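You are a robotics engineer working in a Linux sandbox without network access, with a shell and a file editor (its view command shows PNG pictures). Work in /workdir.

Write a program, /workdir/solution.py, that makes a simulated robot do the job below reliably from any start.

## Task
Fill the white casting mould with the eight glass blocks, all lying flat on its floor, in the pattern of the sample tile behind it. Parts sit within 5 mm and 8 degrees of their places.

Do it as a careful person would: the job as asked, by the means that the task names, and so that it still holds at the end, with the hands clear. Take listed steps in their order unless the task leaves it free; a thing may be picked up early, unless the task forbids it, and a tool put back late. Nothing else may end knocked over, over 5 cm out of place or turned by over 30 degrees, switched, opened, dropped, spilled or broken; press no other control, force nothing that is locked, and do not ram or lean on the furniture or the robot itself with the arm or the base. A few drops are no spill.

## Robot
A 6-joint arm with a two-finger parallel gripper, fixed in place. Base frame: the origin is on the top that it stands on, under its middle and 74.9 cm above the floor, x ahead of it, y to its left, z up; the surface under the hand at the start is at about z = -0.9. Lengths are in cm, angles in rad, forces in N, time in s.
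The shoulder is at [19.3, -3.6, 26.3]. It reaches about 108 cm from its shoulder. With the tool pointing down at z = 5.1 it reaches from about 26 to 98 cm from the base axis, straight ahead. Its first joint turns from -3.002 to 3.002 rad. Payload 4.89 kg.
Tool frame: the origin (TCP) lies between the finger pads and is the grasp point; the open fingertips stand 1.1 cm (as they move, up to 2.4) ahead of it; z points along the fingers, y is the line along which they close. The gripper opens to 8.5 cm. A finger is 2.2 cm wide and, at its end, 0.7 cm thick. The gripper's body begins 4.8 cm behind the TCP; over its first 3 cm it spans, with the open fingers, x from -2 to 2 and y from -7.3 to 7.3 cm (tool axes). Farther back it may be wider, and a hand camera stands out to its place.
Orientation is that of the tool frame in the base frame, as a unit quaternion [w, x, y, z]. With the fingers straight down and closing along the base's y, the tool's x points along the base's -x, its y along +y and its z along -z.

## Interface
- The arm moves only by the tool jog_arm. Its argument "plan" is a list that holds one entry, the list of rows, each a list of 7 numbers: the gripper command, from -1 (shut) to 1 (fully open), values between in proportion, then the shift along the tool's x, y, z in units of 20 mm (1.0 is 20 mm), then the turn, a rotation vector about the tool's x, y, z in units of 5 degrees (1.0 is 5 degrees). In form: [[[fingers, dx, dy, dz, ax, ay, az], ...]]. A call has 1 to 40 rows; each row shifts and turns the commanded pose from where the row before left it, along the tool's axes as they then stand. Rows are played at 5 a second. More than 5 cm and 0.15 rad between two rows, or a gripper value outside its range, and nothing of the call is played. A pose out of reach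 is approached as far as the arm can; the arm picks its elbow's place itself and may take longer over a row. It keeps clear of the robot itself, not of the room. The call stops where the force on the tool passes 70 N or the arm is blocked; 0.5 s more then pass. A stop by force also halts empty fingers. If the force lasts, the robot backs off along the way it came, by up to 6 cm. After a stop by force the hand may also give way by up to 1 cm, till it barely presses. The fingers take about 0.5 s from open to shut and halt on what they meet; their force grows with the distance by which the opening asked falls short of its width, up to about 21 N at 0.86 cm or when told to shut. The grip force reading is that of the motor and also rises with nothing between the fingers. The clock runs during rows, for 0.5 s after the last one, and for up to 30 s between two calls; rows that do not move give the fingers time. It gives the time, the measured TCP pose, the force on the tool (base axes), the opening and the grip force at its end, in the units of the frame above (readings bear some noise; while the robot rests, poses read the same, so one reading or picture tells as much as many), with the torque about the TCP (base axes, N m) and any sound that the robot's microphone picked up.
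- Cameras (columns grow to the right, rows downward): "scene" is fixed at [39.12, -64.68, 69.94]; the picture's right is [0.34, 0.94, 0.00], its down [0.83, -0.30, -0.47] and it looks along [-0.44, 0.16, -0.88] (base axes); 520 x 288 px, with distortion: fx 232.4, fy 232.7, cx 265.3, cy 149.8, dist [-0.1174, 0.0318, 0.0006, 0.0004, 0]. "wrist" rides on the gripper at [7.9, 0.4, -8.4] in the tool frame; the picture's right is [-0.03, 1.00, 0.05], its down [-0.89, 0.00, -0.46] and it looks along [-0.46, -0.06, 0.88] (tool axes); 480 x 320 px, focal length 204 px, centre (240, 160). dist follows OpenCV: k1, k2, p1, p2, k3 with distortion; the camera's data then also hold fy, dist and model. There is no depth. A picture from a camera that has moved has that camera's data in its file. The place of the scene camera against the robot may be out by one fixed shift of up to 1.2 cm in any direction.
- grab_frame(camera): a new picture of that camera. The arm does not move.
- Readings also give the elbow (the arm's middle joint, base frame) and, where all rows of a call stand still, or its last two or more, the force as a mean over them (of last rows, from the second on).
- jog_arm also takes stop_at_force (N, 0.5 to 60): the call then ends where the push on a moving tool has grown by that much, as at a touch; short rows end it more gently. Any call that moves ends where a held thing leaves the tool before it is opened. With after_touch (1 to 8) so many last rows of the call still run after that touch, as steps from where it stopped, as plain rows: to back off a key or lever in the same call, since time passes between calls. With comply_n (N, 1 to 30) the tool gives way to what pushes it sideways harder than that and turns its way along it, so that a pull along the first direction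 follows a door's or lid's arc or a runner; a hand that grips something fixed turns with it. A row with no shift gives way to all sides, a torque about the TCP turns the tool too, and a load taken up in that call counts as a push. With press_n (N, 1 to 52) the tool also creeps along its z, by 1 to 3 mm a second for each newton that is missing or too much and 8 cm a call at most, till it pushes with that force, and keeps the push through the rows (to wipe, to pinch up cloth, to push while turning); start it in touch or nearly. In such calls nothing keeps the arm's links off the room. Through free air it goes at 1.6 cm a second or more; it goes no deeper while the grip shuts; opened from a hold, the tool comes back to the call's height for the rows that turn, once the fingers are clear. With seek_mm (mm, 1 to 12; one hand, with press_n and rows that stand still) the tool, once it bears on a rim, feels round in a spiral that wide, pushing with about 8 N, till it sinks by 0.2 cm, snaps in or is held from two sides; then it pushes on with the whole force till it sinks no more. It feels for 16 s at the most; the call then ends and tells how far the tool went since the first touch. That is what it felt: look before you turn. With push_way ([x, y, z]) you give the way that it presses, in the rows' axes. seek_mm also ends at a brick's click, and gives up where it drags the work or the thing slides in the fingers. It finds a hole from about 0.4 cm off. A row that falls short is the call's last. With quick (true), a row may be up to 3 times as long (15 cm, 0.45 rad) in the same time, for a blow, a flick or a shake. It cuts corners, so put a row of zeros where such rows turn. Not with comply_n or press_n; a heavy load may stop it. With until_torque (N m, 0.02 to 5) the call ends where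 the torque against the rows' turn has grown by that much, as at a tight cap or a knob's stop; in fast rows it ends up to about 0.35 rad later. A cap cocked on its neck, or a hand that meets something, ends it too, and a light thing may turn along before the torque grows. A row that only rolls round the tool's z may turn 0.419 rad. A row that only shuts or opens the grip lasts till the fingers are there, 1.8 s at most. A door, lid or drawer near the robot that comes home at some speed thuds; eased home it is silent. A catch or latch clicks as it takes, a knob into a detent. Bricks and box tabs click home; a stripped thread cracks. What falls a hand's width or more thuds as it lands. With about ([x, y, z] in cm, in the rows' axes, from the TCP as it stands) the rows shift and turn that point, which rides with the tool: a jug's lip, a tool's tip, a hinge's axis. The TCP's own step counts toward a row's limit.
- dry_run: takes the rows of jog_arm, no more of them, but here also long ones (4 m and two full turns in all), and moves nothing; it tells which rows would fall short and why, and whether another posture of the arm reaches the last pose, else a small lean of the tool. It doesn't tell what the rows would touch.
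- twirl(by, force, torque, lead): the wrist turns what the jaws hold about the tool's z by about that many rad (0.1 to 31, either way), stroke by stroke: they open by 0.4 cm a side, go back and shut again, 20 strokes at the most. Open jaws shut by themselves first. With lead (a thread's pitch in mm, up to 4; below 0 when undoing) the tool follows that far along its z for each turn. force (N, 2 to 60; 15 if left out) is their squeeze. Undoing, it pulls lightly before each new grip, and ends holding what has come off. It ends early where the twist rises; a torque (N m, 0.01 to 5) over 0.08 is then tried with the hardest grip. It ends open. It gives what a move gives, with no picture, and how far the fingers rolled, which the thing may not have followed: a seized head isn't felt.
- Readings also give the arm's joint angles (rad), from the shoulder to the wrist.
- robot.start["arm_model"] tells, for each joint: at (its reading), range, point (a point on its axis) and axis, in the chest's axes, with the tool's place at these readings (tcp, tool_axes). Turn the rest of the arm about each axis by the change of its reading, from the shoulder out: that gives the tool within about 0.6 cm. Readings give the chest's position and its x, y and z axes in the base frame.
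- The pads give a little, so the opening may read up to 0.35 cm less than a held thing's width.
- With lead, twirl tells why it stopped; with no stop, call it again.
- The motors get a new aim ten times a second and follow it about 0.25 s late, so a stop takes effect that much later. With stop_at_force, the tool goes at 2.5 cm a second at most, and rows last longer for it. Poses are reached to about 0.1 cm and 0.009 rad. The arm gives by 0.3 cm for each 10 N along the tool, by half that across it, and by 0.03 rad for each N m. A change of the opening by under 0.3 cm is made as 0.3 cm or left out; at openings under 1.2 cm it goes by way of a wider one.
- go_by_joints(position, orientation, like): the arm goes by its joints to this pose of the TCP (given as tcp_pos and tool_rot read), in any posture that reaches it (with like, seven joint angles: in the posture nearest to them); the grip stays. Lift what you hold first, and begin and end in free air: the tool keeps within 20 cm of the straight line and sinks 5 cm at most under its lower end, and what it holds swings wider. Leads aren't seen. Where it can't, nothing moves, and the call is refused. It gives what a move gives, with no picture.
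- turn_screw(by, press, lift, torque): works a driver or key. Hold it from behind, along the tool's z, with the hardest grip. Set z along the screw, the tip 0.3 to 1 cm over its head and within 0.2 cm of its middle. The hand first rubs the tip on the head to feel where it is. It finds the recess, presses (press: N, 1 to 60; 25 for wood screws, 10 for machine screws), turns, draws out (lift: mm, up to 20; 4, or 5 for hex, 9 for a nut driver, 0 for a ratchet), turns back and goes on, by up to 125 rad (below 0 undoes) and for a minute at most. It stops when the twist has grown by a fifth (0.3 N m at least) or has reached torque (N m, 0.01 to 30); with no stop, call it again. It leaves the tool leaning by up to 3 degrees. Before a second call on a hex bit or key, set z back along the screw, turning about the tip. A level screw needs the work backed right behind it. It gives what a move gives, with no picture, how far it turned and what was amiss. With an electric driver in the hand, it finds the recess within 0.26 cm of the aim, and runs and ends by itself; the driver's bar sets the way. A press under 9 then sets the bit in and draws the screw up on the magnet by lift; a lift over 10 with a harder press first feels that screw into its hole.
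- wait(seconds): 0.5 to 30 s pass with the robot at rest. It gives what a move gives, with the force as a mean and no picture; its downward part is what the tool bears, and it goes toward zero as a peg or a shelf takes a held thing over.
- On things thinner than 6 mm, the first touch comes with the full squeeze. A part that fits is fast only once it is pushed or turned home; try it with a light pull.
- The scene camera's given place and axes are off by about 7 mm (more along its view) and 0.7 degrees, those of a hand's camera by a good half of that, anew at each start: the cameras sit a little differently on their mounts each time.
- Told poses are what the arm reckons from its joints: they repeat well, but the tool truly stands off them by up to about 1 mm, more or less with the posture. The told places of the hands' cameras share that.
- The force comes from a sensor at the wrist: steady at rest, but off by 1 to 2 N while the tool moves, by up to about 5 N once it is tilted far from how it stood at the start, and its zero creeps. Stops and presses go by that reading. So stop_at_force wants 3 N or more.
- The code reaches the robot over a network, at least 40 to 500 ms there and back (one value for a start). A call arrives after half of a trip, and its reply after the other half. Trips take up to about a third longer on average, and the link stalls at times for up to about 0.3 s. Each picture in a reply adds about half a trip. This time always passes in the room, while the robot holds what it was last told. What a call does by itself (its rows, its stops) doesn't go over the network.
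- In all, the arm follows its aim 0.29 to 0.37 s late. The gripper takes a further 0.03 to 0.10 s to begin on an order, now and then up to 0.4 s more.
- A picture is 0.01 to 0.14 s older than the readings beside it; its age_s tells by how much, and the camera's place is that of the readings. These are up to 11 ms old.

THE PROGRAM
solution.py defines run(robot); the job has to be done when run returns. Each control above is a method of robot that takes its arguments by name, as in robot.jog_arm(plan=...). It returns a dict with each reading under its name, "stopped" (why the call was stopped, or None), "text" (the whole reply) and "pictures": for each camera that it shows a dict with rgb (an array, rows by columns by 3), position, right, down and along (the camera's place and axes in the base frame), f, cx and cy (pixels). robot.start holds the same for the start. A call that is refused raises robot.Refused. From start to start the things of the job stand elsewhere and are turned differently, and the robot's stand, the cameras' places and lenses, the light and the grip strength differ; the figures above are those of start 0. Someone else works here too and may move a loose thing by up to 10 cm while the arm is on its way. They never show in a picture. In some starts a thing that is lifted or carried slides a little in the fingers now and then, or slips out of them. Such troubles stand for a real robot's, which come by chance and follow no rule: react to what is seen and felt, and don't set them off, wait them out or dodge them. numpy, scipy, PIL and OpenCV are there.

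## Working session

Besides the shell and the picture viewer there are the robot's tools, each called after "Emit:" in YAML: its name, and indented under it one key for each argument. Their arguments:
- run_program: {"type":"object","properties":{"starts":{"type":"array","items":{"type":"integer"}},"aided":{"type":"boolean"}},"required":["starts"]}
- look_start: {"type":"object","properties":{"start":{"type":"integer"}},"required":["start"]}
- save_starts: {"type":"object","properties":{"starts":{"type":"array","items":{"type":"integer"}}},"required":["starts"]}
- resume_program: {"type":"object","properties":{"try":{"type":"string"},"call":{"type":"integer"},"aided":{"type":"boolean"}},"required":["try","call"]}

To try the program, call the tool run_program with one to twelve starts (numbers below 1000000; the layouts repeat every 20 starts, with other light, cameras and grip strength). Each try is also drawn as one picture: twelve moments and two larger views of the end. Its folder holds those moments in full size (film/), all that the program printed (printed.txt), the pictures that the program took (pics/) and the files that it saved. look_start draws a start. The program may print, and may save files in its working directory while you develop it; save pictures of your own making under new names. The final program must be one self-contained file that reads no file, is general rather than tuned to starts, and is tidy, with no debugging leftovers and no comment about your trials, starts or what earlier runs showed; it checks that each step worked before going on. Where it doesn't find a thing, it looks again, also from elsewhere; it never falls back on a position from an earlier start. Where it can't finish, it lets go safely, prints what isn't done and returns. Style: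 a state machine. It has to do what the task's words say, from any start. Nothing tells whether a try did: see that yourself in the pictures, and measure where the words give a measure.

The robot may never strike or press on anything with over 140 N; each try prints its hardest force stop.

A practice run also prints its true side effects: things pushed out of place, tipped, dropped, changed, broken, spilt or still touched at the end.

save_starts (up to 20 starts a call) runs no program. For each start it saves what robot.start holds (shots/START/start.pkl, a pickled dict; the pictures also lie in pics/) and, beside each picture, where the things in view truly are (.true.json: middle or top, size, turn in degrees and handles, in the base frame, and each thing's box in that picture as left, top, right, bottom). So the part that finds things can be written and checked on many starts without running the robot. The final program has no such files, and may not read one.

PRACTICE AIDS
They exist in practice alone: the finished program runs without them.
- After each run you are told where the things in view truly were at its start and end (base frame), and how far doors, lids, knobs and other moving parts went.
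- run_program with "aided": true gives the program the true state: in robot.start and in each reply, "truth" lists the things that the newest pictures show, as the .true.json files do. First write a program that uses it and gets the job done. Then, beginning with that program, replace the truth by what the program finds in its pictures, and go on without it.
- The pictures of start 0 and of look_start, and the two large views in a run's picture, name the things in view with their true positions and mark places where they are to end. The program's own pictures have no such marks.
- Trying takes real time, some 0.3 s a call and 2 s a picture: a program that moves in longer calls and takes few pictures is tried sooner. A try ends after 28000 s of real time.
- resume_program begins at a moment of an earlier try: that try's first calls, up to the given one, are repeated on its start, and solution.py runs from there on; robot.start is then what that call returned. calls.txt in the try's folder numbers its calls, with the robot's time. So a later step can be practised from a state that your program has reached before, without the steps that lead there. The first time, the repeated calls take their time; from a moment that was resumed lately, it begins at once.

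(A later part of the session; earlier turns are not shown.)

View /workdir/v/a.png

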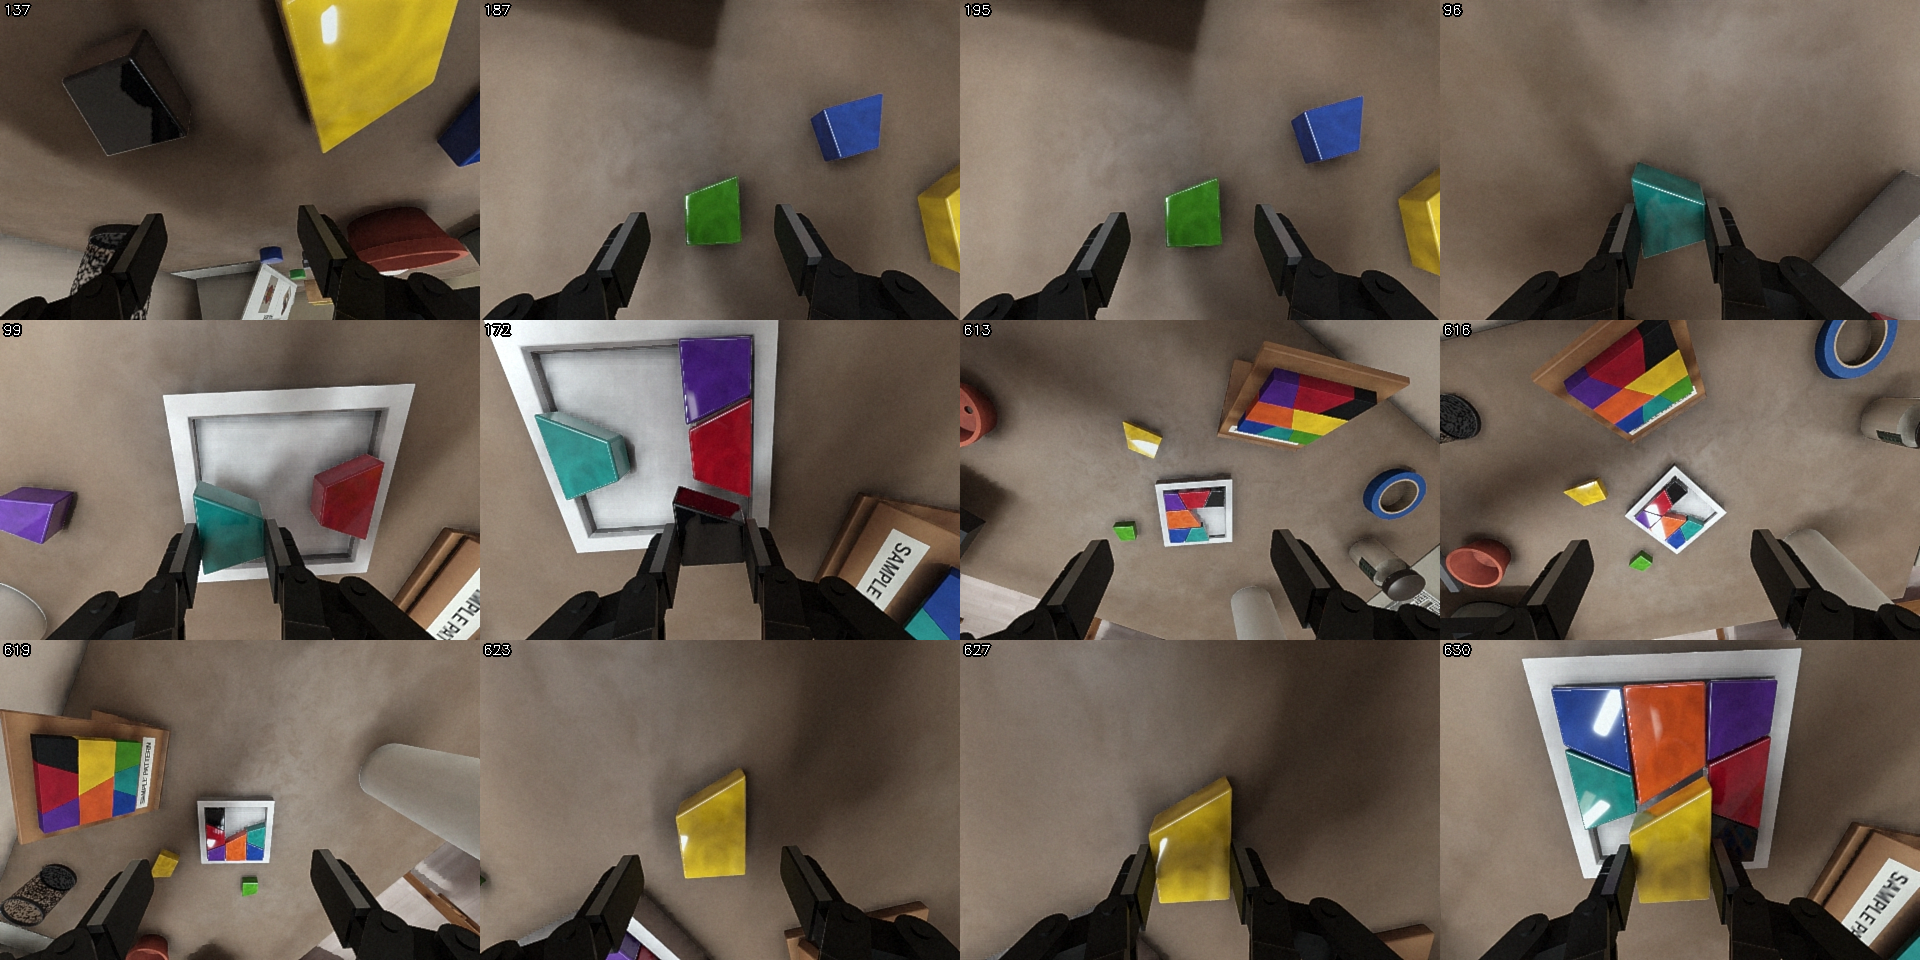

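```bash
cd /workdir; wc -l src/*.py dev/*.py; cat src/a_geom.py src/b_view.py src/c_mould.py
```

```text
  203 src/a_geom.py
  176 src/b_view.py
   68 src/c_mould.py
  114 src/d_tile.py
   87 src/e_block.py
  117 src/f_room.py
  132 src/g_arm.py
  106 src/h_plan.py
  377 src/i_job.py
   25 dev/col.py
   10 dev/data.py
    6 dev/ed.py
   49 dev/explib.py
   58 dev/fit0.py
   68 dev/lib.py
   13 dev/mont.py
   22 dev/prof.py
   32 dev/rec.py
    6 dev/t.py
   22 dev/t_block.py
   24 dev/t_mould.py
   20 dev/t_room.py
   17 dev/t_room2.py
   18 dev/t_tile.py
 1770 total
"""Fill the casting mould with the glass blocks, in the pattern of the sample tile.

Lengths are in cm and angles in rad, in the robot's base frame unless said otherwise.
"""
from dataclasses import dataclass, replace
from itertools import combinations, product

import cv2
import numpy as np
from scipy import ndimage
from scipy.optimize import least_squares
from scipy.spatial.transform import Rotation

# Proportions of the casting set, as fractions of the mould's outer side.
MOULD_HEIGHT = 0.158
MOULD_DEPTH = 0.066
MOULD_MOUTH = 0.829
MOULD_INSIDE = 0.803
PATTERN_SIDE = 0.790
BLOCK_HEIGHT = 0.145
MOULD_SIDES = np.arange(13.0, 18.1, 0.5)
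BLOCK_PLAY = 0.05
WALL_GAP = 0.04
BLOCK_BEVEL = 0.035
ROOM_RADIUS = 60
ROOM_HEIGHT = 28
CRUISE = 32.0
MARGIN = 2.5
FULL_OPENING = 8.52
MAX_ROWS = 40
LEANS = np.radians([0, -10, 10, -20, 20, -30, 30, -40, -50, -60])

# Coloured glass: its range of hue (degrees), least saturation and least brightness (white is 1).
GLASS = {"red": (-30, 7, 0.49, 0.22), "orange": (7, 32, 0.56, 0.42), "yellow": (37, 68, 0.56, 0.42),
         "green": (72, 138, 0.36, 0.12), "teal": (142, 204, 0.30, 0.12), "blue": (204, 247, 0.30, 0.12),
         "purple": (247, 310, 0.30, 0.12)}
COLOURS = [*GLASS, "black"]

UP = np.array([0.0, 0.0, 1.0])
SQUARE = np.array([[-0.5, -0.5], [0.5, -0.5], [0.5, 0.5], [-0.5, 0.5]])


# ---------------------------------------------------------------- geometry

def turn(vector):
    return cv2.Rodrigues(np.array(vector, float))[0]


def turn_vector(rot):
    return Rotation.from_matrix(rot).as_rotvec()


def wrap(angle, period=2 * np.pi):
    return (angle + period / 2) % period - period / 2


def toward(angle):
    return np.array([np.cos(angle), np.sin(angle), 0.0])


def bearing(vector):
    return np.arctan2(vector[1], vector[0])


def length(vector):
    return np.linalg.norm(vector, axis=-1)


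def unit(vector):
    return vector / np.maximum(length(vector), 1e-9)[..., None]


def at_height(point, z):
    return np.array([point[0], point[1], z], float)


def side_lines(outline):
    """Outward normals and offsets of the sides of an anticlockwise convex outline."""
    along = unit(np.roll(outline, -1, 0) - outline)
    normals = np.c_[along[:, 1], -along[:, 0]]
    return normals, (normals * outline).sum(1)


def outline_of(normals, offsets):
    return np.array([np.linalg.solve(normals[[i - 1, i]], offsets[[i - 1, i]]) for i in range(len(normals))])


def hull(points):
    return cv2.convexHull(np.ascontiguousarray(points, np.float32))[:, 0].astype(float)


def centroid(outline):
    m = cv2.moments(outline.astype(np.float32).reshape(-1, 1, 2))
    return np.array([m["m10"], m["m01"]]) / m["m00"]


def gap(first, second):
    """Room between two convex outlines; below zero where they overlap."""
    def beyond(a, b):
        normals, offsets = side_lines(a)
        return ((b @ normals.T).min(0) - offsets).max()
    return max(beyond(first, second), beyond(second, first))


@dataclass(eq=False)
class Solid:
    """A convex prism: its outline and height, and the pose of its middle."""
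    outline: np.ndarray
    height: float
    pos: np.ndarray
    rot: np.ndarray

    @property
    def yaw(self):
        return bearing(self.rot[:, 0])

    @property
    def tilt(self):
        return np.arccos(np.clip(self.rot[2, 2], -1, 1))

    @property
    def side(self):
        return np.ptp(self.outline[:, 1])

    @property
    def top(self):
        return self.corners()[:, 2].max()

    @property
    def bottom(self):
        return self.corners()[:, 2].min()

    def face(self, level=0.5, scale=1.0):
        z = np.full(len(self.outline), level * self.height)
        return np.column_stack([self.outline * scale, z]) @ self.rot.T + self.pos

    def corners(self):
        return np.vstack([self.face(0.5), self.face(-0.5)])

    def footprint(self):
        return hull(self.corners()[:, :2])

    def moved(self, shift, twist=(0, 0, 0)):
        return replace(self, pos=self.pos + shift, rot=self.rot @ turn(twist))

    def carried(self, pos, rot):
        """This solid, given in a frame at pos and rot, in that frame's parent."""
        return replace(self, pos=pos + rot @ self.pos, rot=rot @ self.rot)

    def relative(self, pos, rot):
        return self.carried(-rot.T @ pos, rot.T)

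    def grown(self, margin):
        normals, offsets = side_lines(self.outline)
        return replace(self, outline=outline_of(normals, offsets + margin), height=self.height + 2 * margin)

    def planes(self):
        """Normals and offsets of the sides, the top and the bottom."""
        normals, offsets = side_lines(self.outline)
        normals = np.vstack([np.c_[normals, 0 * offsets], UP, -UP]) @ self.rot.T
        return normals, np.r_[offsets, self.height / 2, self.height / 2] + normals @ self.pos

    def edges_seen(self, eye):
        """Corner pairs of the edges that face the eye, and which of them form the silhouette."""
        normals, offsets = self.planes()
        facing = (normals @ eye > offsets).astype(int)
        n = len(self.outline)
        i = np.arange(n)
        pairs = np.vstack([np.c_[i, (i + 1) % n], np.c_[i, (i + 1) % n] + n, np.c_[i, i + n]])
        faces = np.r_[facing[i] + facing[n], facing[i] + facing[n + 1], facing[i] + facing[(i - 1) % n]]
        return pairs[faces > 0], faces[faces > 0] == 1

    def hides(self, eye, points):
        normals, offsets = self.planes()
        rate = (points - eye) @ normals.T + 1e-12
        crossing = (offsets - normals @ eye) / rate
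        enter = np.where(rate < 0, crossing, 0).max(-1)
        return enter < np.where(rate > 0, crossing, 1).min(-1)


def box(low, high):
    low, high = np.minimum(low, high), np.maximum(low, high)
    return Solid(SQUARE * (high - low)[:2], high[2] - low[2], (low + high) / 2, np.eye(3))


def mould_solid(x, y, yaw, rim, side):
    height = MOULD_HEIGHT * side
    return Solid(SQUARE * side, height, np.array([x, y, rim - height / 2]), turn(yaw * UP))


def fingertip(opening):
    """How far the fingertips stand ahead of the TCP: they swing on parallel links."""
    return np.sqrt(5.7 ** 2 - (opening / 2 - 0.6) ** 2) - 3.26


def finger_solids(opening):
    """The fingers in the tool frame: the two pads, their backs, their links and the palm."""
    half, tip = opening / 2, fingertip(opening)
    parts = [(1.1, 0.7, tip - 3.8, tip), (0.7, 1.4, tip - 3.8, tip - 1.0), (1.4, 2.8, -6.0, tip - 4.0)]
    fingers = [box([-wide, sign * half, back], [wide, sign * (half + thick), front])
               for wide, thick, back, front in parts for sign in (1, -1)]
    return fingers + [box([-2.0, -7.3, -7.8], [2.0, 7.3, -5.8])]


# ---------------------------------------------------------------- pictures

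class Camera:
    """What has been learnt about a camera: the error of its mount, and how it shows white."""

    def __init__(self):
        self.error = np.zeros(6)
        self.white = np.full(3, 215.0, np.float32)


class View:
    """One picture, with the place it was taken from and the hand that stands in it."""

    def __init__(self, picture, camera, hand=()):
        self.rgb = np.asarray(picture["rgb"], np.float32)
        self.camera = camera
        self.hand = list(hand)
        self.told_eye = np.array(picture["position"], float)
        self.told_axes = np.array([picture["right"], picture["down"], picture["along"]], float).T
        self.focal = np.array([picture["f"], picture.get("fy", picture["f"])])
        self.middle = np.array([picture["cx"], picture["cy"]]) - 0.5
        self.distortion = picture.get("dist")
        self.size = np.array(self.rgb.shape[1::-1])

    @property
    def eye(self):
        return self.told_eye + self.told_axes @ self.camera.error[:3]

    @property
    def axes(self):
        return self.told_axes @ turn(self.camera.error[3:])

    def project(self, points):
        seen = (points - self.eye) @ self.axes
        flat = seen[..., :2] / np.maximum(seen[..., 2:], 0.05)
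        if self.distortion is not None:
            r2 = np.minimum((flat ** 2).sum(-1, keepdims=True), 3.0)
            flat = flat * (1 + self.distortion[0] * r2 + self.distortion[1] * r2 ** 2)
        return flat * self.focal + self.middle

    def rays(self, pixels):
        flat = (pixels - self.middle) / self.focal
        return unit(np.concatenate([flat, np.ones_like(flat[..., :1])], -1) @ self.axes.T)

    def covers(self, pixels, border=0):
        return ((pixels >= border) & (pixels <= self.size - 1 - border)).all(-1)

    def mask(self, solids, margin=0):
        mask = np.zeros(self.rgb.shape[:2], np.uint8)
        for solid in solids:
            cv2.fillConvexPoly(mask, np.round(hull(self.project(solid.corners())) * 16).astype(np.int32), 1, shift=4)
        return cv2.dilate(mask, np.ones((2 * margin + 1,) * 2, np.uint8)) > 0

    def sample(self, image, points, blockers=()):
        """Values of an image of this view at a grid of points; NaN where they are out of sight."""
        image = image.astype(np.float32)
        image[self.mask([*self.hand, *blockers], 4)] = np.nan
        return cv2.remap(image, self.project(points).astype(np.float32), None, cv2.INTER_LINEAR,
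                         borderValue=(np.nan,) * 4)

    def hsv(self):
        return cv2.split(cv2.cvtColor(cv2.GaussianBlur(self.rgb / self.camera.white, (0, 0), 0.6), cv2.COLOR_RGB2HSV))

    def glass(self, colour, shaded=False):
        """How much each pixel looks like glass of this colour, lit or also shaded, from 0 to 1."""
        hue, saturation, value = self.hsv()
        if colour == "black":
            return ramp(value * (1 + 2 * saturation), 0.45, 0.33)
        first, last, palest, darkest = np.add(GLASS[colour], np.multiply(shaded, (-12, 8, 0, -0.3)))
        return (ramp(np.abs(wrap(hue - (first + last) / 2, 360)) - (last - first) / 2, 3, -3)
                * ramp(saturation - palest, -0.06, 0.06) * ramp(value - darkest, -0.05, 0.05))

    def whiteness(self):
        """How much each pixel stands out as white from the table, from 0 to 1."""
        level = (self.rgb / self.camera.white).min(2)
        table = np.percentile(level[~self.mask(self.hand, 4)], 40)
        return ramp(level / table, 1.15, 1.7)


def ramp(values, zero, one):
    return np.clip((values - zero) / (one - zero), 0, 1)


def soften(misses, scale):
    """Misses for a least-squares fit, with those far beyond the scale played down."""
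    return np.sign(misses) * scale * np.sqrt(np.log1p((misses / scale) ** 2))


def grid(centre, radius, step, across=(1, 0, 0), down=(0, 1, 0)):
    """A square of points round a centre, by rows and columns."""
    ticks = np.arange(-round(radius / step), round(radius / step) + 1) * step
    return centre + ticks[None, :, None] * np.array(across) + ticks[:, None, None] * np.array(down)


def stencil(outline, step, radius):
    """An outline about the origin, drawn with soft edges on such a square of points."""
    cells = 2 * round(radius / step) + 1
    fine = np.zeros((4 * cells, 4 * cells), np.float32)
    cv2.fillConvexPoly(fine, np.round((outline / step + cells / 2) * 4 - 0.5).astype(np.int32), 1)
    return cv2.resize(fine, (cells, cells), interpolation=cv2.INTER_AREA)


def match(evidence, inside, around):
    """For each place, the mean evidence under one stencil less that under another."""
    kernel = inside / inside.sum() - around / around.sum()
    return cv2.filter2D(np.nan_to_num(evidence - 0.5).astype(np.float32), -1, kernel, borderType=cv2.BORDER_CONSTANT)


def find_edges(view, segments, reach, blockers):
    """Look across each segment, at many places, for the picture's nearest strong edge.

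    Gives the pixels found, which of the places are in sight and which of them show an edge.
    """
    share = np.linspace(0.1, 0.9, 16)[None, :, None]
    points = segments[:, :1] * (1 - share) + segments[:, 1:] * share
    pixels = view.project(points)
    along = unit(pixels[:, -1] - pixels[:, 0])[:, None, None]
    normal = along[..., ::-1] * [1, -1]
    steps = np.arange(-reach - 0.75, reach + 0.8, 0.25)
    lines = pixels[:, :, None] + steps[:, None] * normal
    profile = np.mean([cv2.remap(view.rgb, (lines + shift * along).reshape(-1, len(steps), 2).astype(np.float32),
                                 None, cv2.INTER_CUBIC, borderMode=cv2.BORDER_REPLICATE) for shift in (-1, 0, 1)], 0)
    profile = profile ** 2 / (2 * profile.mean((1, 2), keepdims=True) + 10)
    strength = length(profile[:, 6:] - profile[:, :-6])
    steps = steps[4:-4]
    before, here, after = strength[:, :-2], strength[:, 1:-1], strength[:, 2:]
    peaks = np.where((here >= before) & (here > after) & (here > 9), here, 0)
    best = np.arange(len(peaks)), (np.sqrt(peaks) * np.exp(-(steps / reach) ** 2)).argmax(1)
    bend = np.minimum(before[best] - 2 * here[best] + after[best], -1e-6)
    offset = steps[best[1]] + 0.25 * np.clip(0.5 * (before[best] - after[best]) / bend, -1, 1)
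    in_sight = view.covers(pixels, 3) & (length(pixels[:, -1] - pixels[:, 0]) > 4)[:, None]
    for solid in [*(part.grown(0.15) for part in view.hand), *blockers]:
        in_sight &= ~solid.hides(view.eye, points + 0.12 * UP)
    found = pixels + offset.reshape(*in_sight.shape, 1) * normal[:, 0]
    return found, in_sight, in_sight & (peaks[best] > 0).reshape(in_sight.shape)


def fit_edges(views, corners, edges, guess, spread, reaches, blockers=()):
    """Fit a wire model to the edges in the views.

    corners(x) gives the model's corners for the parameters x; edges(x, view) gives the corner pairs
    that the view sees and which of them must show. spread is how far each parameter may be from
    the guess (0 holds it). Gives the parameters and the share of those edges that showed.
    """
    guess, spread = np.array(guess, float), np.array(spread, float)
    basis = np.diag(spread)[spread > 0]
    change = np.zeros(len(basis))

    def misses(points, view, pairs, found):
        ends = view.project(points)[pairs]
        along = unit(ends[:, 1] - ends[:, 0])
        return ((found - ends[:, :1]) * (along[:, None, ::-1] * [1, -1])).sum(-1)

    def observe(reach):
        x = guess + change @ basis
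        points = corners(x)
        for view in views:
            pairs, needed = edges(x, view)
            found, in_sight, shown = find_edges(view, points[pairs], reach, blockers)
            weight = np.minimum(length(np.diff(view.project(points)[pairs], axis=1)) / 40, 1)
            yield view, pairs, found, shown, np.sqrt(weight) * (0.5 + 0.5 * needed[:, None]), \
                weight * in_sight * needed[:, None]

    def residuals(trial, sightings, scale):
        points = corners(guess + trial @ basis)
        return np.concatenate([0.5 * trial] + [(weight * soften(misses(points, view, pairs, found), scale))[shown]
                                               for view, pairs, found, shown, weight, _ in sightings])

    for reach in reaches:
        change = least_squares(residuals, change, args=(list(observe(reach)), reach / 4), ftol=1e-4, max_nfev=25).x
    x = guess + change @ basis
    hits, dues = np.transpose([(due[shown & (np.abs(misses(corners(x), view, pairs, found)) < 1.1)].sum(), due.sum())
                               for view, pairs, found, shown, _, due in observe(2.5)])
    return x, hits.sum() / max(dues.sum(), 16)


# ---------------------------------------------------------------- the mould

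RING = np.array([[0, 1], [1, 2], [2, 3], [3, 0]])


def mould_numbers(mould):
    return [*mould.pos[:2], mould.yaw, mould.top, mould.side]


def mould_corners(x):
    mould = mould_solid(*x[:5])
    return np.vstack([mould.face(), mould.face(scale=MOULD_MOUTH)])


def mould_edges(x, view):
    return np.vstack([RING, RING + 4]), np.arange(8) < 4


def spot_moulds(view, centre, radius, sides, blockers=()):
    """White square rims in the view, within a radius of a point at rim height; the likeliest first."""
    step = 0.3
    points = grid(centre, radius + 10, step)
    evidence = view.sample(view.whiteness(), points, blockers)
    best = np.full(evidence.shape, -1.0)
    shape = np.zeros((*evidence.shape, 2))
    for yaw, side in product(np.radians(np.arange(0, 90, 5)), sides):
        square = SQUARE @ turn(yaw * UP)[:2, :2].T
        mouth, rim, beyond = (stencil(square * s, step, 0.85 * side) for s in (MOULD_MOUTH * side, side, side + 2))
        score = match(evidence, rim - mouth, beyond - rim)
        shape[score > best] = yaw, side
        best = np.maximum(best, score)
    peaks = np.argwhere((best == ndimage.maximum_filter(best, 41)) & (best > 0.25))
    peaks = sorted(map(tuple, peaks), key=lambda peak: -best[peak])
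    return [mould_solid(*points[peak][:2], shape[peak][0], centre[2], shape[peak][1]) for peak in peaks]


def fit_mould(views, mould, reaches=(6, 3, 2), resize=0.0, blockers=()):
    x, support = fit_edges(views, mould_corners, mould_edges, mould_numbers(mould),
                           [0.5, 0.5, 0.05, 0, resize], reaches, blockers)
    return mould_solid(*x), support


def has_glass_nearby(view, mould):
    points = grid(mould.pos, 30, 0.5)
    return sum((view.sample(view.glass(colour, shaded=True), points) > 0.5).sum() > 15 for colour in GLASS) >= 5


def is_hollow(view, mould):
    """Whether the rim has an inner edge, which tells the mould from a plain slab."""
    _, in_sight, shown = find_edges(view, mould_corners(mould_numbers(mould))[RING + 4], 2, ())
    return shown.sum() > max(24, 0.7 * in_sight.sum())


def calibrate(views, mould, rim_known):
    """Fit the mould and the error of the camera's mount together, to views from many sides."""
    camera = views[0].camera

    def corners(x):
        camera.error = x[5:]
        return mould_corners(x)

    spread = [1, 1, 0.1, 0 if rim_known else 2, 1] + [0.4] * 3 + [0.007] * 3
    x, support = fit_edges(views, corners, mould_edges, [*mould_numbers(mould), *camera.error], spread,
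                           (10, 6, 4, 2.5, 1.5, 1.5))
    camera.error = x[5:]
    return mould_solid(*x[:5]), support
```

```bash
cd /workdir; cat src/d_tile.py src/e_block.py src/f_room.py
```

```text
# ---------------------------------------------------------------- the sample tile

def spot_tile(view, whole=True):
    """The middle pixel of each colour, in a patch that holds them all; if whole, none may be cut off."""
    labels = np.stack([view.glass(colour) for colour in GLASS]) > 0.5
    hidden = view.mask(view.hand, 3)
    hidden[[0, -1]] = hidden[:, [0, -1]] = True
    count, patches = cv2.connectedComponents(cv2.dilate(labels.any(0).astype(np.uint8), np.ones((5, 5), np.uint8)))
    areas = np.array([np.bincount(patches[label], minlength=count) for label in labels]).min(0)
    if areas.max() < 20:
        return None
    cells = [largest_part(label & (patches == areas.argmax())) for label in labels]
    if whole and any((cell & hidden).any() for cell in cells):
        return None
    return np.array([np.argwhere(cell).mean(0)[::-1] for cell in cells])


def largest_part(mask):
    _, parts = cv2.connectedComponents(mask.astype(np.uint8), connectivity=4)
    return mask & (parts == np.bincount(parts[mask], minlength=1).argmax())


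def triangulate(views, pixels):
    rays = np.array([view.rays(pixel) for view, pixel in zip(views, pixels)])
    across = np.eye(3) - rays[:, :, None] * rays[:, None]
    return np.linalg.lstsq(across.sum(0), sum(a @ view.eye for a, view in zip(across, views)), rcond=None)[0]


def outline_edges(x, view):
    return RING, np.ones(4, bool)


def guess_tile(views, mould):
    """Roughly where the tile stands: at about its own height, leaning back and facing the mould."""
    side = PATTERN_SIDE * mould.side
    places = []
    for view in views:
        pixels = spot_tile(view, whole=False)
        if pixels is not None:
            ray = view.rays(pixels.mean(0))
            places.append(view.eye + ray * (mould.bottom + side - view.eye[2]) / min(ray[2], -0.01))
    places = [place for place in places if length(place - mould.pos) < 55]
    if not places:
        return None
    place = np.median(places, 0)
    return Solid(SQUARE * side, 0.0, place, turn((bearing(place - mould.pos) - np.pi / 2) * UP) @ turn([1.0, 0, 0]))


def locate_tile(views, side):
    """The tile's face as a flat solid, x to its right and y up it; None unless two views agree on it."""
    sightings = [(view, pixels) for view in views if (pixels := spot_tile(view)) is not None]
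    if len(sightings) < 2:
        return None, 0.0
    views, pixels = zip(*sightings)
    cells = np.array([triangulate(views, pixel) for pixel in np.swapaxes(pixels, 0, 1)])
    normal = np.linalg.svd(cells - cells.mean(0))[2][2]
    normal *= np.sign(normal @ (views[0].eye - cells.mean(0)))
    right = unit(np.cross(UP, normal))
    rot = np.column_stack([right, np.cross(normal, right), normal])
    points = grid(cells.mean(0), side, 0.15, *rot.T[:2])
    evidence = np.mean([view.sample(np.max([view.glass(c) for c in COLOURS], 0), points) for view in views], 0)
    inner, face, beyond = (stencil(SQUARE * (side + extra), 0.15, 0.7 * side) for extra in (-3, 0, 3))
    score = match(evidence, face - inner, beyond - face)
    rough = Solid(SQUARE * side, 0.0, points.reshape(-1, 3)[score.argmax()], rot)

    def tile(x):
        return replace(rough.moved(x[:3], x[3:6]), outline=SQUARE * x[6])

    x, support = fit_edges(views, lambda x: tile(x).face(), outline_edges, [0] * 6 + [side],
                           [1] * 3 + [0.1] * 3 + [0.1], (5, 3, 2, 1.5))
    return tile(x), support


def four_corners(mask):
    outline = hull(np.argwhere(mask)[:, ::-1]).astype(np.float32)
    for tolerance in range(2, 40):
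        simple = cv2.approxPolyDP(outline, tolerance, True)[:, 0]
        if len(simple) <= 4:
            return simple.astype(int) if len(simple) == 4 else None
    return None


def squared_up(outline):
    """A cell with its nearly level or upright sides made so, and those at the tile's rim put on it."""
    normals, _ = side_lines(outline)
    straight = np.abs(normals).max(1) > np.cos(np.radians(6))
    normals[straight] = np.round(normals[straight])
    offsets = (normals * (outline + np.roll(outline, -1, 0)) / 2).sum(1)
    offsets[straight & (offsets > 0.46)] = 0.5
    return outline_of(normals, offsets)


def read_pattern(views, tile):
    """The four-sided cell of each colour on a tile of side 1, or None if they don't fill it."""
    points = grid(tile.pos, 0.49 * tile.side, 0.06, *tile.rot.T[:2])
    likeness = np.array([np.nansum([view.sample(view.glass(c), points) for view in views], 0) for c in COLOURS])
    cores = np.array([largest_part(ndimage.binary_opening(like > len(views) / 3, iterations=4)) for like in likeness])
    if not cores.any((1, 2)).all():
        return None
    owner = np.argmin([ndimage.distance_transform_edt(~core) for core in cores], 0)
    pattern = {}
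    for index, colour in enumerate(COLOURS):
        corners = four_corners(owner == index)
        if corners is None:
            return None
        rough = (points[corners[:, 1], corners[:, 0]] - tile.pos) @ tile.rot[:, :2]
        x, _ = fit_edges(views, lambda x: tile.pos + x.reshape(4, 2) @ tile.rot[:, :2].T, outline_edges,
                         rough.ravel(), [0.5] * 8, (4, 2.5, 2))
        pattern[colour] = squared_up(x.reshape(4, 2) / tile.side)
    area = sum(cv2.contourArea(cell.astype(np.float32)) for cell in pattern.values())
    overlap = -min(gap(*pair) for pair in combinations(pattern.values(), 2))
    return pattern if abs(area - 1) < 0.02 and overlap < 0.012 else None


# ---------------------------------------------------------------- the blocks

def block_homes(pattern, mould):
    """Each block where it belongs, in the mould's frame. Its parallel sides run along its own x."""
    homes = {}
    height = BLOCK_HEIGHT * mould.side
    for colour, cell in pattern.items():
        normals, offsets = side_lines(cell * PATTERN_SIDE * mould.side)
        outline = outline_of(normals, offsets - BLOCK_PLAY)
        across = normals[(normals * np.roll(normals, 2, 0)).sum(1).argmin()]
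        rot = turn(wrap(bearing(across) - np.pi / 2, np.pi) * UP)
        middle = at_height(centroid(outline), mould.height / 2 - MOULD_DEPTH * mould.side + height / 2)
        homes[colour] = Solid((outline - middle[:2]) @ rot[:2, :2], height, middle, rot)
    return homes


def block_evidence(view, colour):
    """How much each pixel looks like this block's top, which may glare, and its side, which may be dark."""
    glare = (view.rgb > np.minimum(1.05 * view.camera.white, 245)).all(2).astype(np.float32)
    top = np.maximum(view.glass(colour), 0.65 * cv2.dilate(glare, np.ones((3, 3), np.uint8)))
    return top, np.max([top, 0.85 * view.glass(colour, shaded=True), 0.6 * ramp(view.hsv()[2], 0.4, 0.3)], 0)


def likeness(views, colour, block, blockers):
    """How well the block's silhouette is filled with its colour and is not surrounded by it, up to 1."""
    scores, weights = [], []
    for view in views:
        free = ~view.mask([*view.hand, *blockers], 3)
        inside = view.mask([block])
        around = view.mask([block.grown(0.6)], 2) & ~view.mask([block], 2) & free
        if (inside & free).sum() > 30 and around.any():
            top, side = block_evidence(view, colour)
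            scores.append(side[inside & free].mean() - 2 * (top[around] > 0.7).mean())
            weights.append((inside & free).sum())
    return np.average(scores, weights=weights) if scores else 0.0


def fit_block(views, block, spread, reaches, blockers):
    """Fit a block's pose to the edges; spread is for its shift along, then its turn about, its own axes."""
    def posed(x, shape=block.grown(-BLOCK_BEVEL)):
        return shape.moved(block.rot @ x[:3], x[3:])

    x, support = fit_edges(views, lambda x: posed(x).corners(), lambda x, view: posed(x).edges_seen(view.eye),
                           np.zeros(6), spread, reaches, blockers)
    return posed(x, block), support


def find_flat_block(views, colour, home, centre, radius, blockers):
    """The block, if it lies the right way up within a radius of a point on the surface under it."""
    step = 0.2
    points = grid(centre, radius + 5, step)
    layers = []
    for view in views:
        top, side = block_evidence(view, colour)
        layers.append(np.minimum(view.sample(top, points + home.height * UP, blockers),
                                 np.nan_to_num(view.sample(side, points + 0.1 * UP, blockers), nan=0.8)))
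    footprints = (np.nansum(layers, 0) + 0.05) / (np.isfinite(layers).sum(0) + 0.1)
    core, disc = (stencil(SQUARE * side, step, 5) for side in (3, 9))
    blobs = match(footprints, core, disc - core)
    peaks = np.argwhere((blobs == ndimage.maximum_filter(blobs, 25)) & (blobs > 0.2))
    found = []
    for row, column in sorted(peaks, key=lambda peak: -blobs[tuple(peak)])[:3]:
        window = np.s_[max(row - 35, 0):row + 36, max(column - 35, 0):column + 36]
        trials = []
        for yaw in np.radians(np.arange(0, 360, 5)):
            block = replace(home, pos=np.zeros(3), rot=turn(yaw * UP))
            inside, wider = (stencil(shape.face()[:, :2], step, 5.6) for shape in (block, block.grown(0.6)))
            score = match(footprints[window], inside, wider - inside)
            spot = points[window].reshape(-1, 3)[score.argmax()]
            trials.append((score.max(), block.moved(spot + home.height / 2 * UP)))
        scores = np.array([score for score, _ in trials])
        crests = (scores == ndimage.maximum_filter1d(scores, 5, mode="wrap")) & (scores > max(0.25, scores.max() - 0.15))
        for index in np.flatnonzero(crests):
            block = trials[index][1]
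            near = nearest_views(views, block.pos)
            block, support = fit_block(near, block, [0.3, 0.3, 0, 0, 0, 0.1], (5, 3, 2), blockers)
            found.append((support, likeness(near, colour, block, blockers), block))
    return max(found, key=lambda f: f[0] + f[1], default=(0, 0, None))


def nearest_views(views, point):
    def remoteness(view):
        hidden = not view.covers(view.project(point), 20) or any(s.grown(0.8).hides(view.eye, point) for s in view.hand)
        return length(view.eye - point) + 100 * hidden
    return sorted(views, key=remoteness)[:3]


# ---------------------------------------------------------------- the arm's shape, and room for it
# A pose is six numbers: the TCP, the heading (where the hand's camera looks), and the lean of the
# tool about its own x and y.

SHOULDER = np.array([6.0, 0.0, 26.3])
UPPER_ARM, FOREARM, WRIST_OFFSET, WRIST_LINK, TOOL_LENGTH = 42.5, 39.2, 13.4, 10.0, 24.2
ROLL_LIMIT = 2.97
HAND_BALLS = np.array([  # x, y, z and radius in the tool frame: fingers, links, palm, stem, camera
    *[(0, y, 0.8, 1.5) for y in (-2.8, 2.8)], *[(0, y, -2.8, 2.0) for y in (-4, 4)],
    *[(0, y, -6.6, 2.3) for y in (-4.8, -2, 2, 4.8)], *[(0, 0, z, 4.4) for z in (-10.5, -15, -19.5)],
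    *[(8.3, y, -9.8, 2.8) for y in (-1, 1)], (5.0, 0, -12.5, 2.5)])
LOAD_BALLS = np.array([(x, 0, 2.0, 2.4) for x in (-1.8, 1.8)])


def axes_of(pose):
    back = -toward(pose[3])
    return np.column_stack([back, np.cross(back, UP), -UP]) @ turn([pose[4], pose[5], 0])


def pose_of(pos, axes):
    """The pose with these tool axes, its heading taken within the roll range of the wrist."""
    swing = np.cross(-UP, axes[:, 2])
    swing = unit(swing) * np.arctan2(length(swing), -axes[2, 2])
    upright = turn(-swing) @ axes
    swivel = arm_bearing(pos - TOOL_LENGTH * axes[:, 2])
    return np.r_[pos, swivel + wrap(bearing(-upright[:, 0]) - swivel), (swing @ upright)[:2]]


def pointing(pos, heading, lean=0.0):
    return pose_of(pos, axes_of([0, 0, 0, heading, 0, lean]))


def shifted(pose, shift):
    return np.r_[pose[:3] + shift, pose[3:]]


def arm_bearing(wrist):
    out = (wrist - SHOULDER)[:2]
    return bearing(out) - np.arcsin(min(WRIST_OFFSET / length(out), 1))


def wrist_points(pose):
    """The last three joints of the arm, from the tool inward."""
    along = axes_of(pose)[:, 2]
    wrist = pose[:3] - TOOL_LENGTH * along
    sideways = toward(arm_bearing(wrist) + np.pi / 2)
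    knuckle = wrist - WRIST_LINK * unit(np.cross(along, sideways))
    return np.array([wrist, knuckle, knuckle - WRIST_OFFSET * sideways])


def overreach(pose):
    return length(wrist_points(pose)[2] - SHOULDER) - (UPPER_ARM + FOREARM - 1.2)


def in_reach(pose):
    wrist = wrist_points(pose)[0]
    return overreach(pose) < 0 and length((wrist - SHOULDER)[:2]) > 29 and abs(arm_bearing(wrist) - pose[3]) < ROLL_LIMIT


def steps_along(waypoints, stride, swing=0.14):
    """Poses along straight legs, the first one left out."""
    poses = []
    for a, b in zip(waypoints, waypoints[1:]):
        count = int(np.ceil(max(length(b[:3] - a[:3]) / stride, length(b[3:] - a[3:]) / swing) - 1e-6))
        poses.extend(np.linspace(a, b, count + 1)[1:])
    return poses


def bare_table(view, tint):
    """Pixels that surely show the bare table: one wide, smooth area of its tint."""
    smooth = np.log(cv2.GaussianBlur(view.rgb, (0, 0), 1.0) + 12)
    slope = length(np.concatenate(np.gradient(smooth, axis=(0, 1)), -1))
    shade = (smooth - tint).mean(2)
    plain = (slope < 0.05) & (length(smooth - tint - shade[..., None]) < 0.09) & (shade > -1.0) & (shade < 0.55)
    core = ndimage.binary_erosion(plain & ~view.mask(view.hand, 6), iterations=4, border_value=1)
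    return ndimage.binary_dilation(largest_part(core), iterations=4)


class Room:
    """The space over the table that tall things may take up: all that no two views saw through."""

    def __init__(self, views, centre, low_things, tile=None):
        self.ground = ground = grid(centre, ROOM_RADIUS, 1.0)
        shown = np.array([view.sample(np.log(cv2.blur(view.rgb, (3, 3)) + 12), ground) for view in views])
        tint = np.nanmedian(shown[:, length(ground - centre) < 25].reshape(-1, 3), 0)
        bare = [bare_table(view, tint) for view in views]
        seen_through = [sum(view.sample(mask, ground + z * UP) > 0.9 for view, mask in zip(views, bare)) >= 2
                        for z in range(ROOM_HEIGHT)]
        heights = ndimage.grey_closing((~np.logical_or.accumulate(seen_through)).sum(0), 3).astype(float)
        for thing in low_things:
            normals, offsets = side_lines(thing.footprint())
            heights[(ground[..., :2] @ normals.T - offsets).max(-1) < 3] = 0
        if tile is not None:
            ahead = np.cross(UP, tile.rot[:, 0])
            along, across = (ground - tile.pos) @ ahead, (ground - tile.pos) @ tile.rot[:, 0]
            easel = (np.abs(across) < 0.72 * tile.side) & (np.abs(along) < 0.68 * tile.side)
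            slope = np.minimum(tile.pos[2] + along * np.tan(tile.tilt), tile.top + 1) - centre[2]
            heights = np.where(np.hypot(along, across) < tile.side, np.minimum(heights, slope.max()), heights)
            heights[easel] = np.maximum(slope, 0)[easel]
        self.heights = heights
        self.distance = ndimage.distance_transform_edt(np.arange(ROOM_HEIGHT + 12)[:, None, None] >= heights) - 0.5

    def free(self, points):
        """How far each point is from the nearest thing."""
        cells = np.moveaxis((points - self.ground[0, 0])[..., ::-1], -1, 0)
        return ndimage.map_coordinates(self.distance, cells, order=1, mode="nearest")

    def clearance(self, pose, loaded=False):
        hand = np.vstack([LOAD_BALLS, HAND_BALLS]) if loaded else HAND_BALLS
        wrist = wrist_points(pose)
        forearm = wrist[2] + 10 * unit(SHOULDER + 10 * UP - wrist[2])
        points = np.vstack([pose[:3] + hand[:, :3] @ axes_of(pose).T, wrist, (wrist[1:] + wrist[:-1]) / 2, forearm])
        radii = np.r_[hand[:, 3], [4.6] * 6]
        above_fingers = np.r_[hand[:, 2] < -5, [True] * 6]
        return min((self.free(points) - radii).min(), (points[:, 2] - radii)[above_fingers].min() - self.ground[0, 0, 2])
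```

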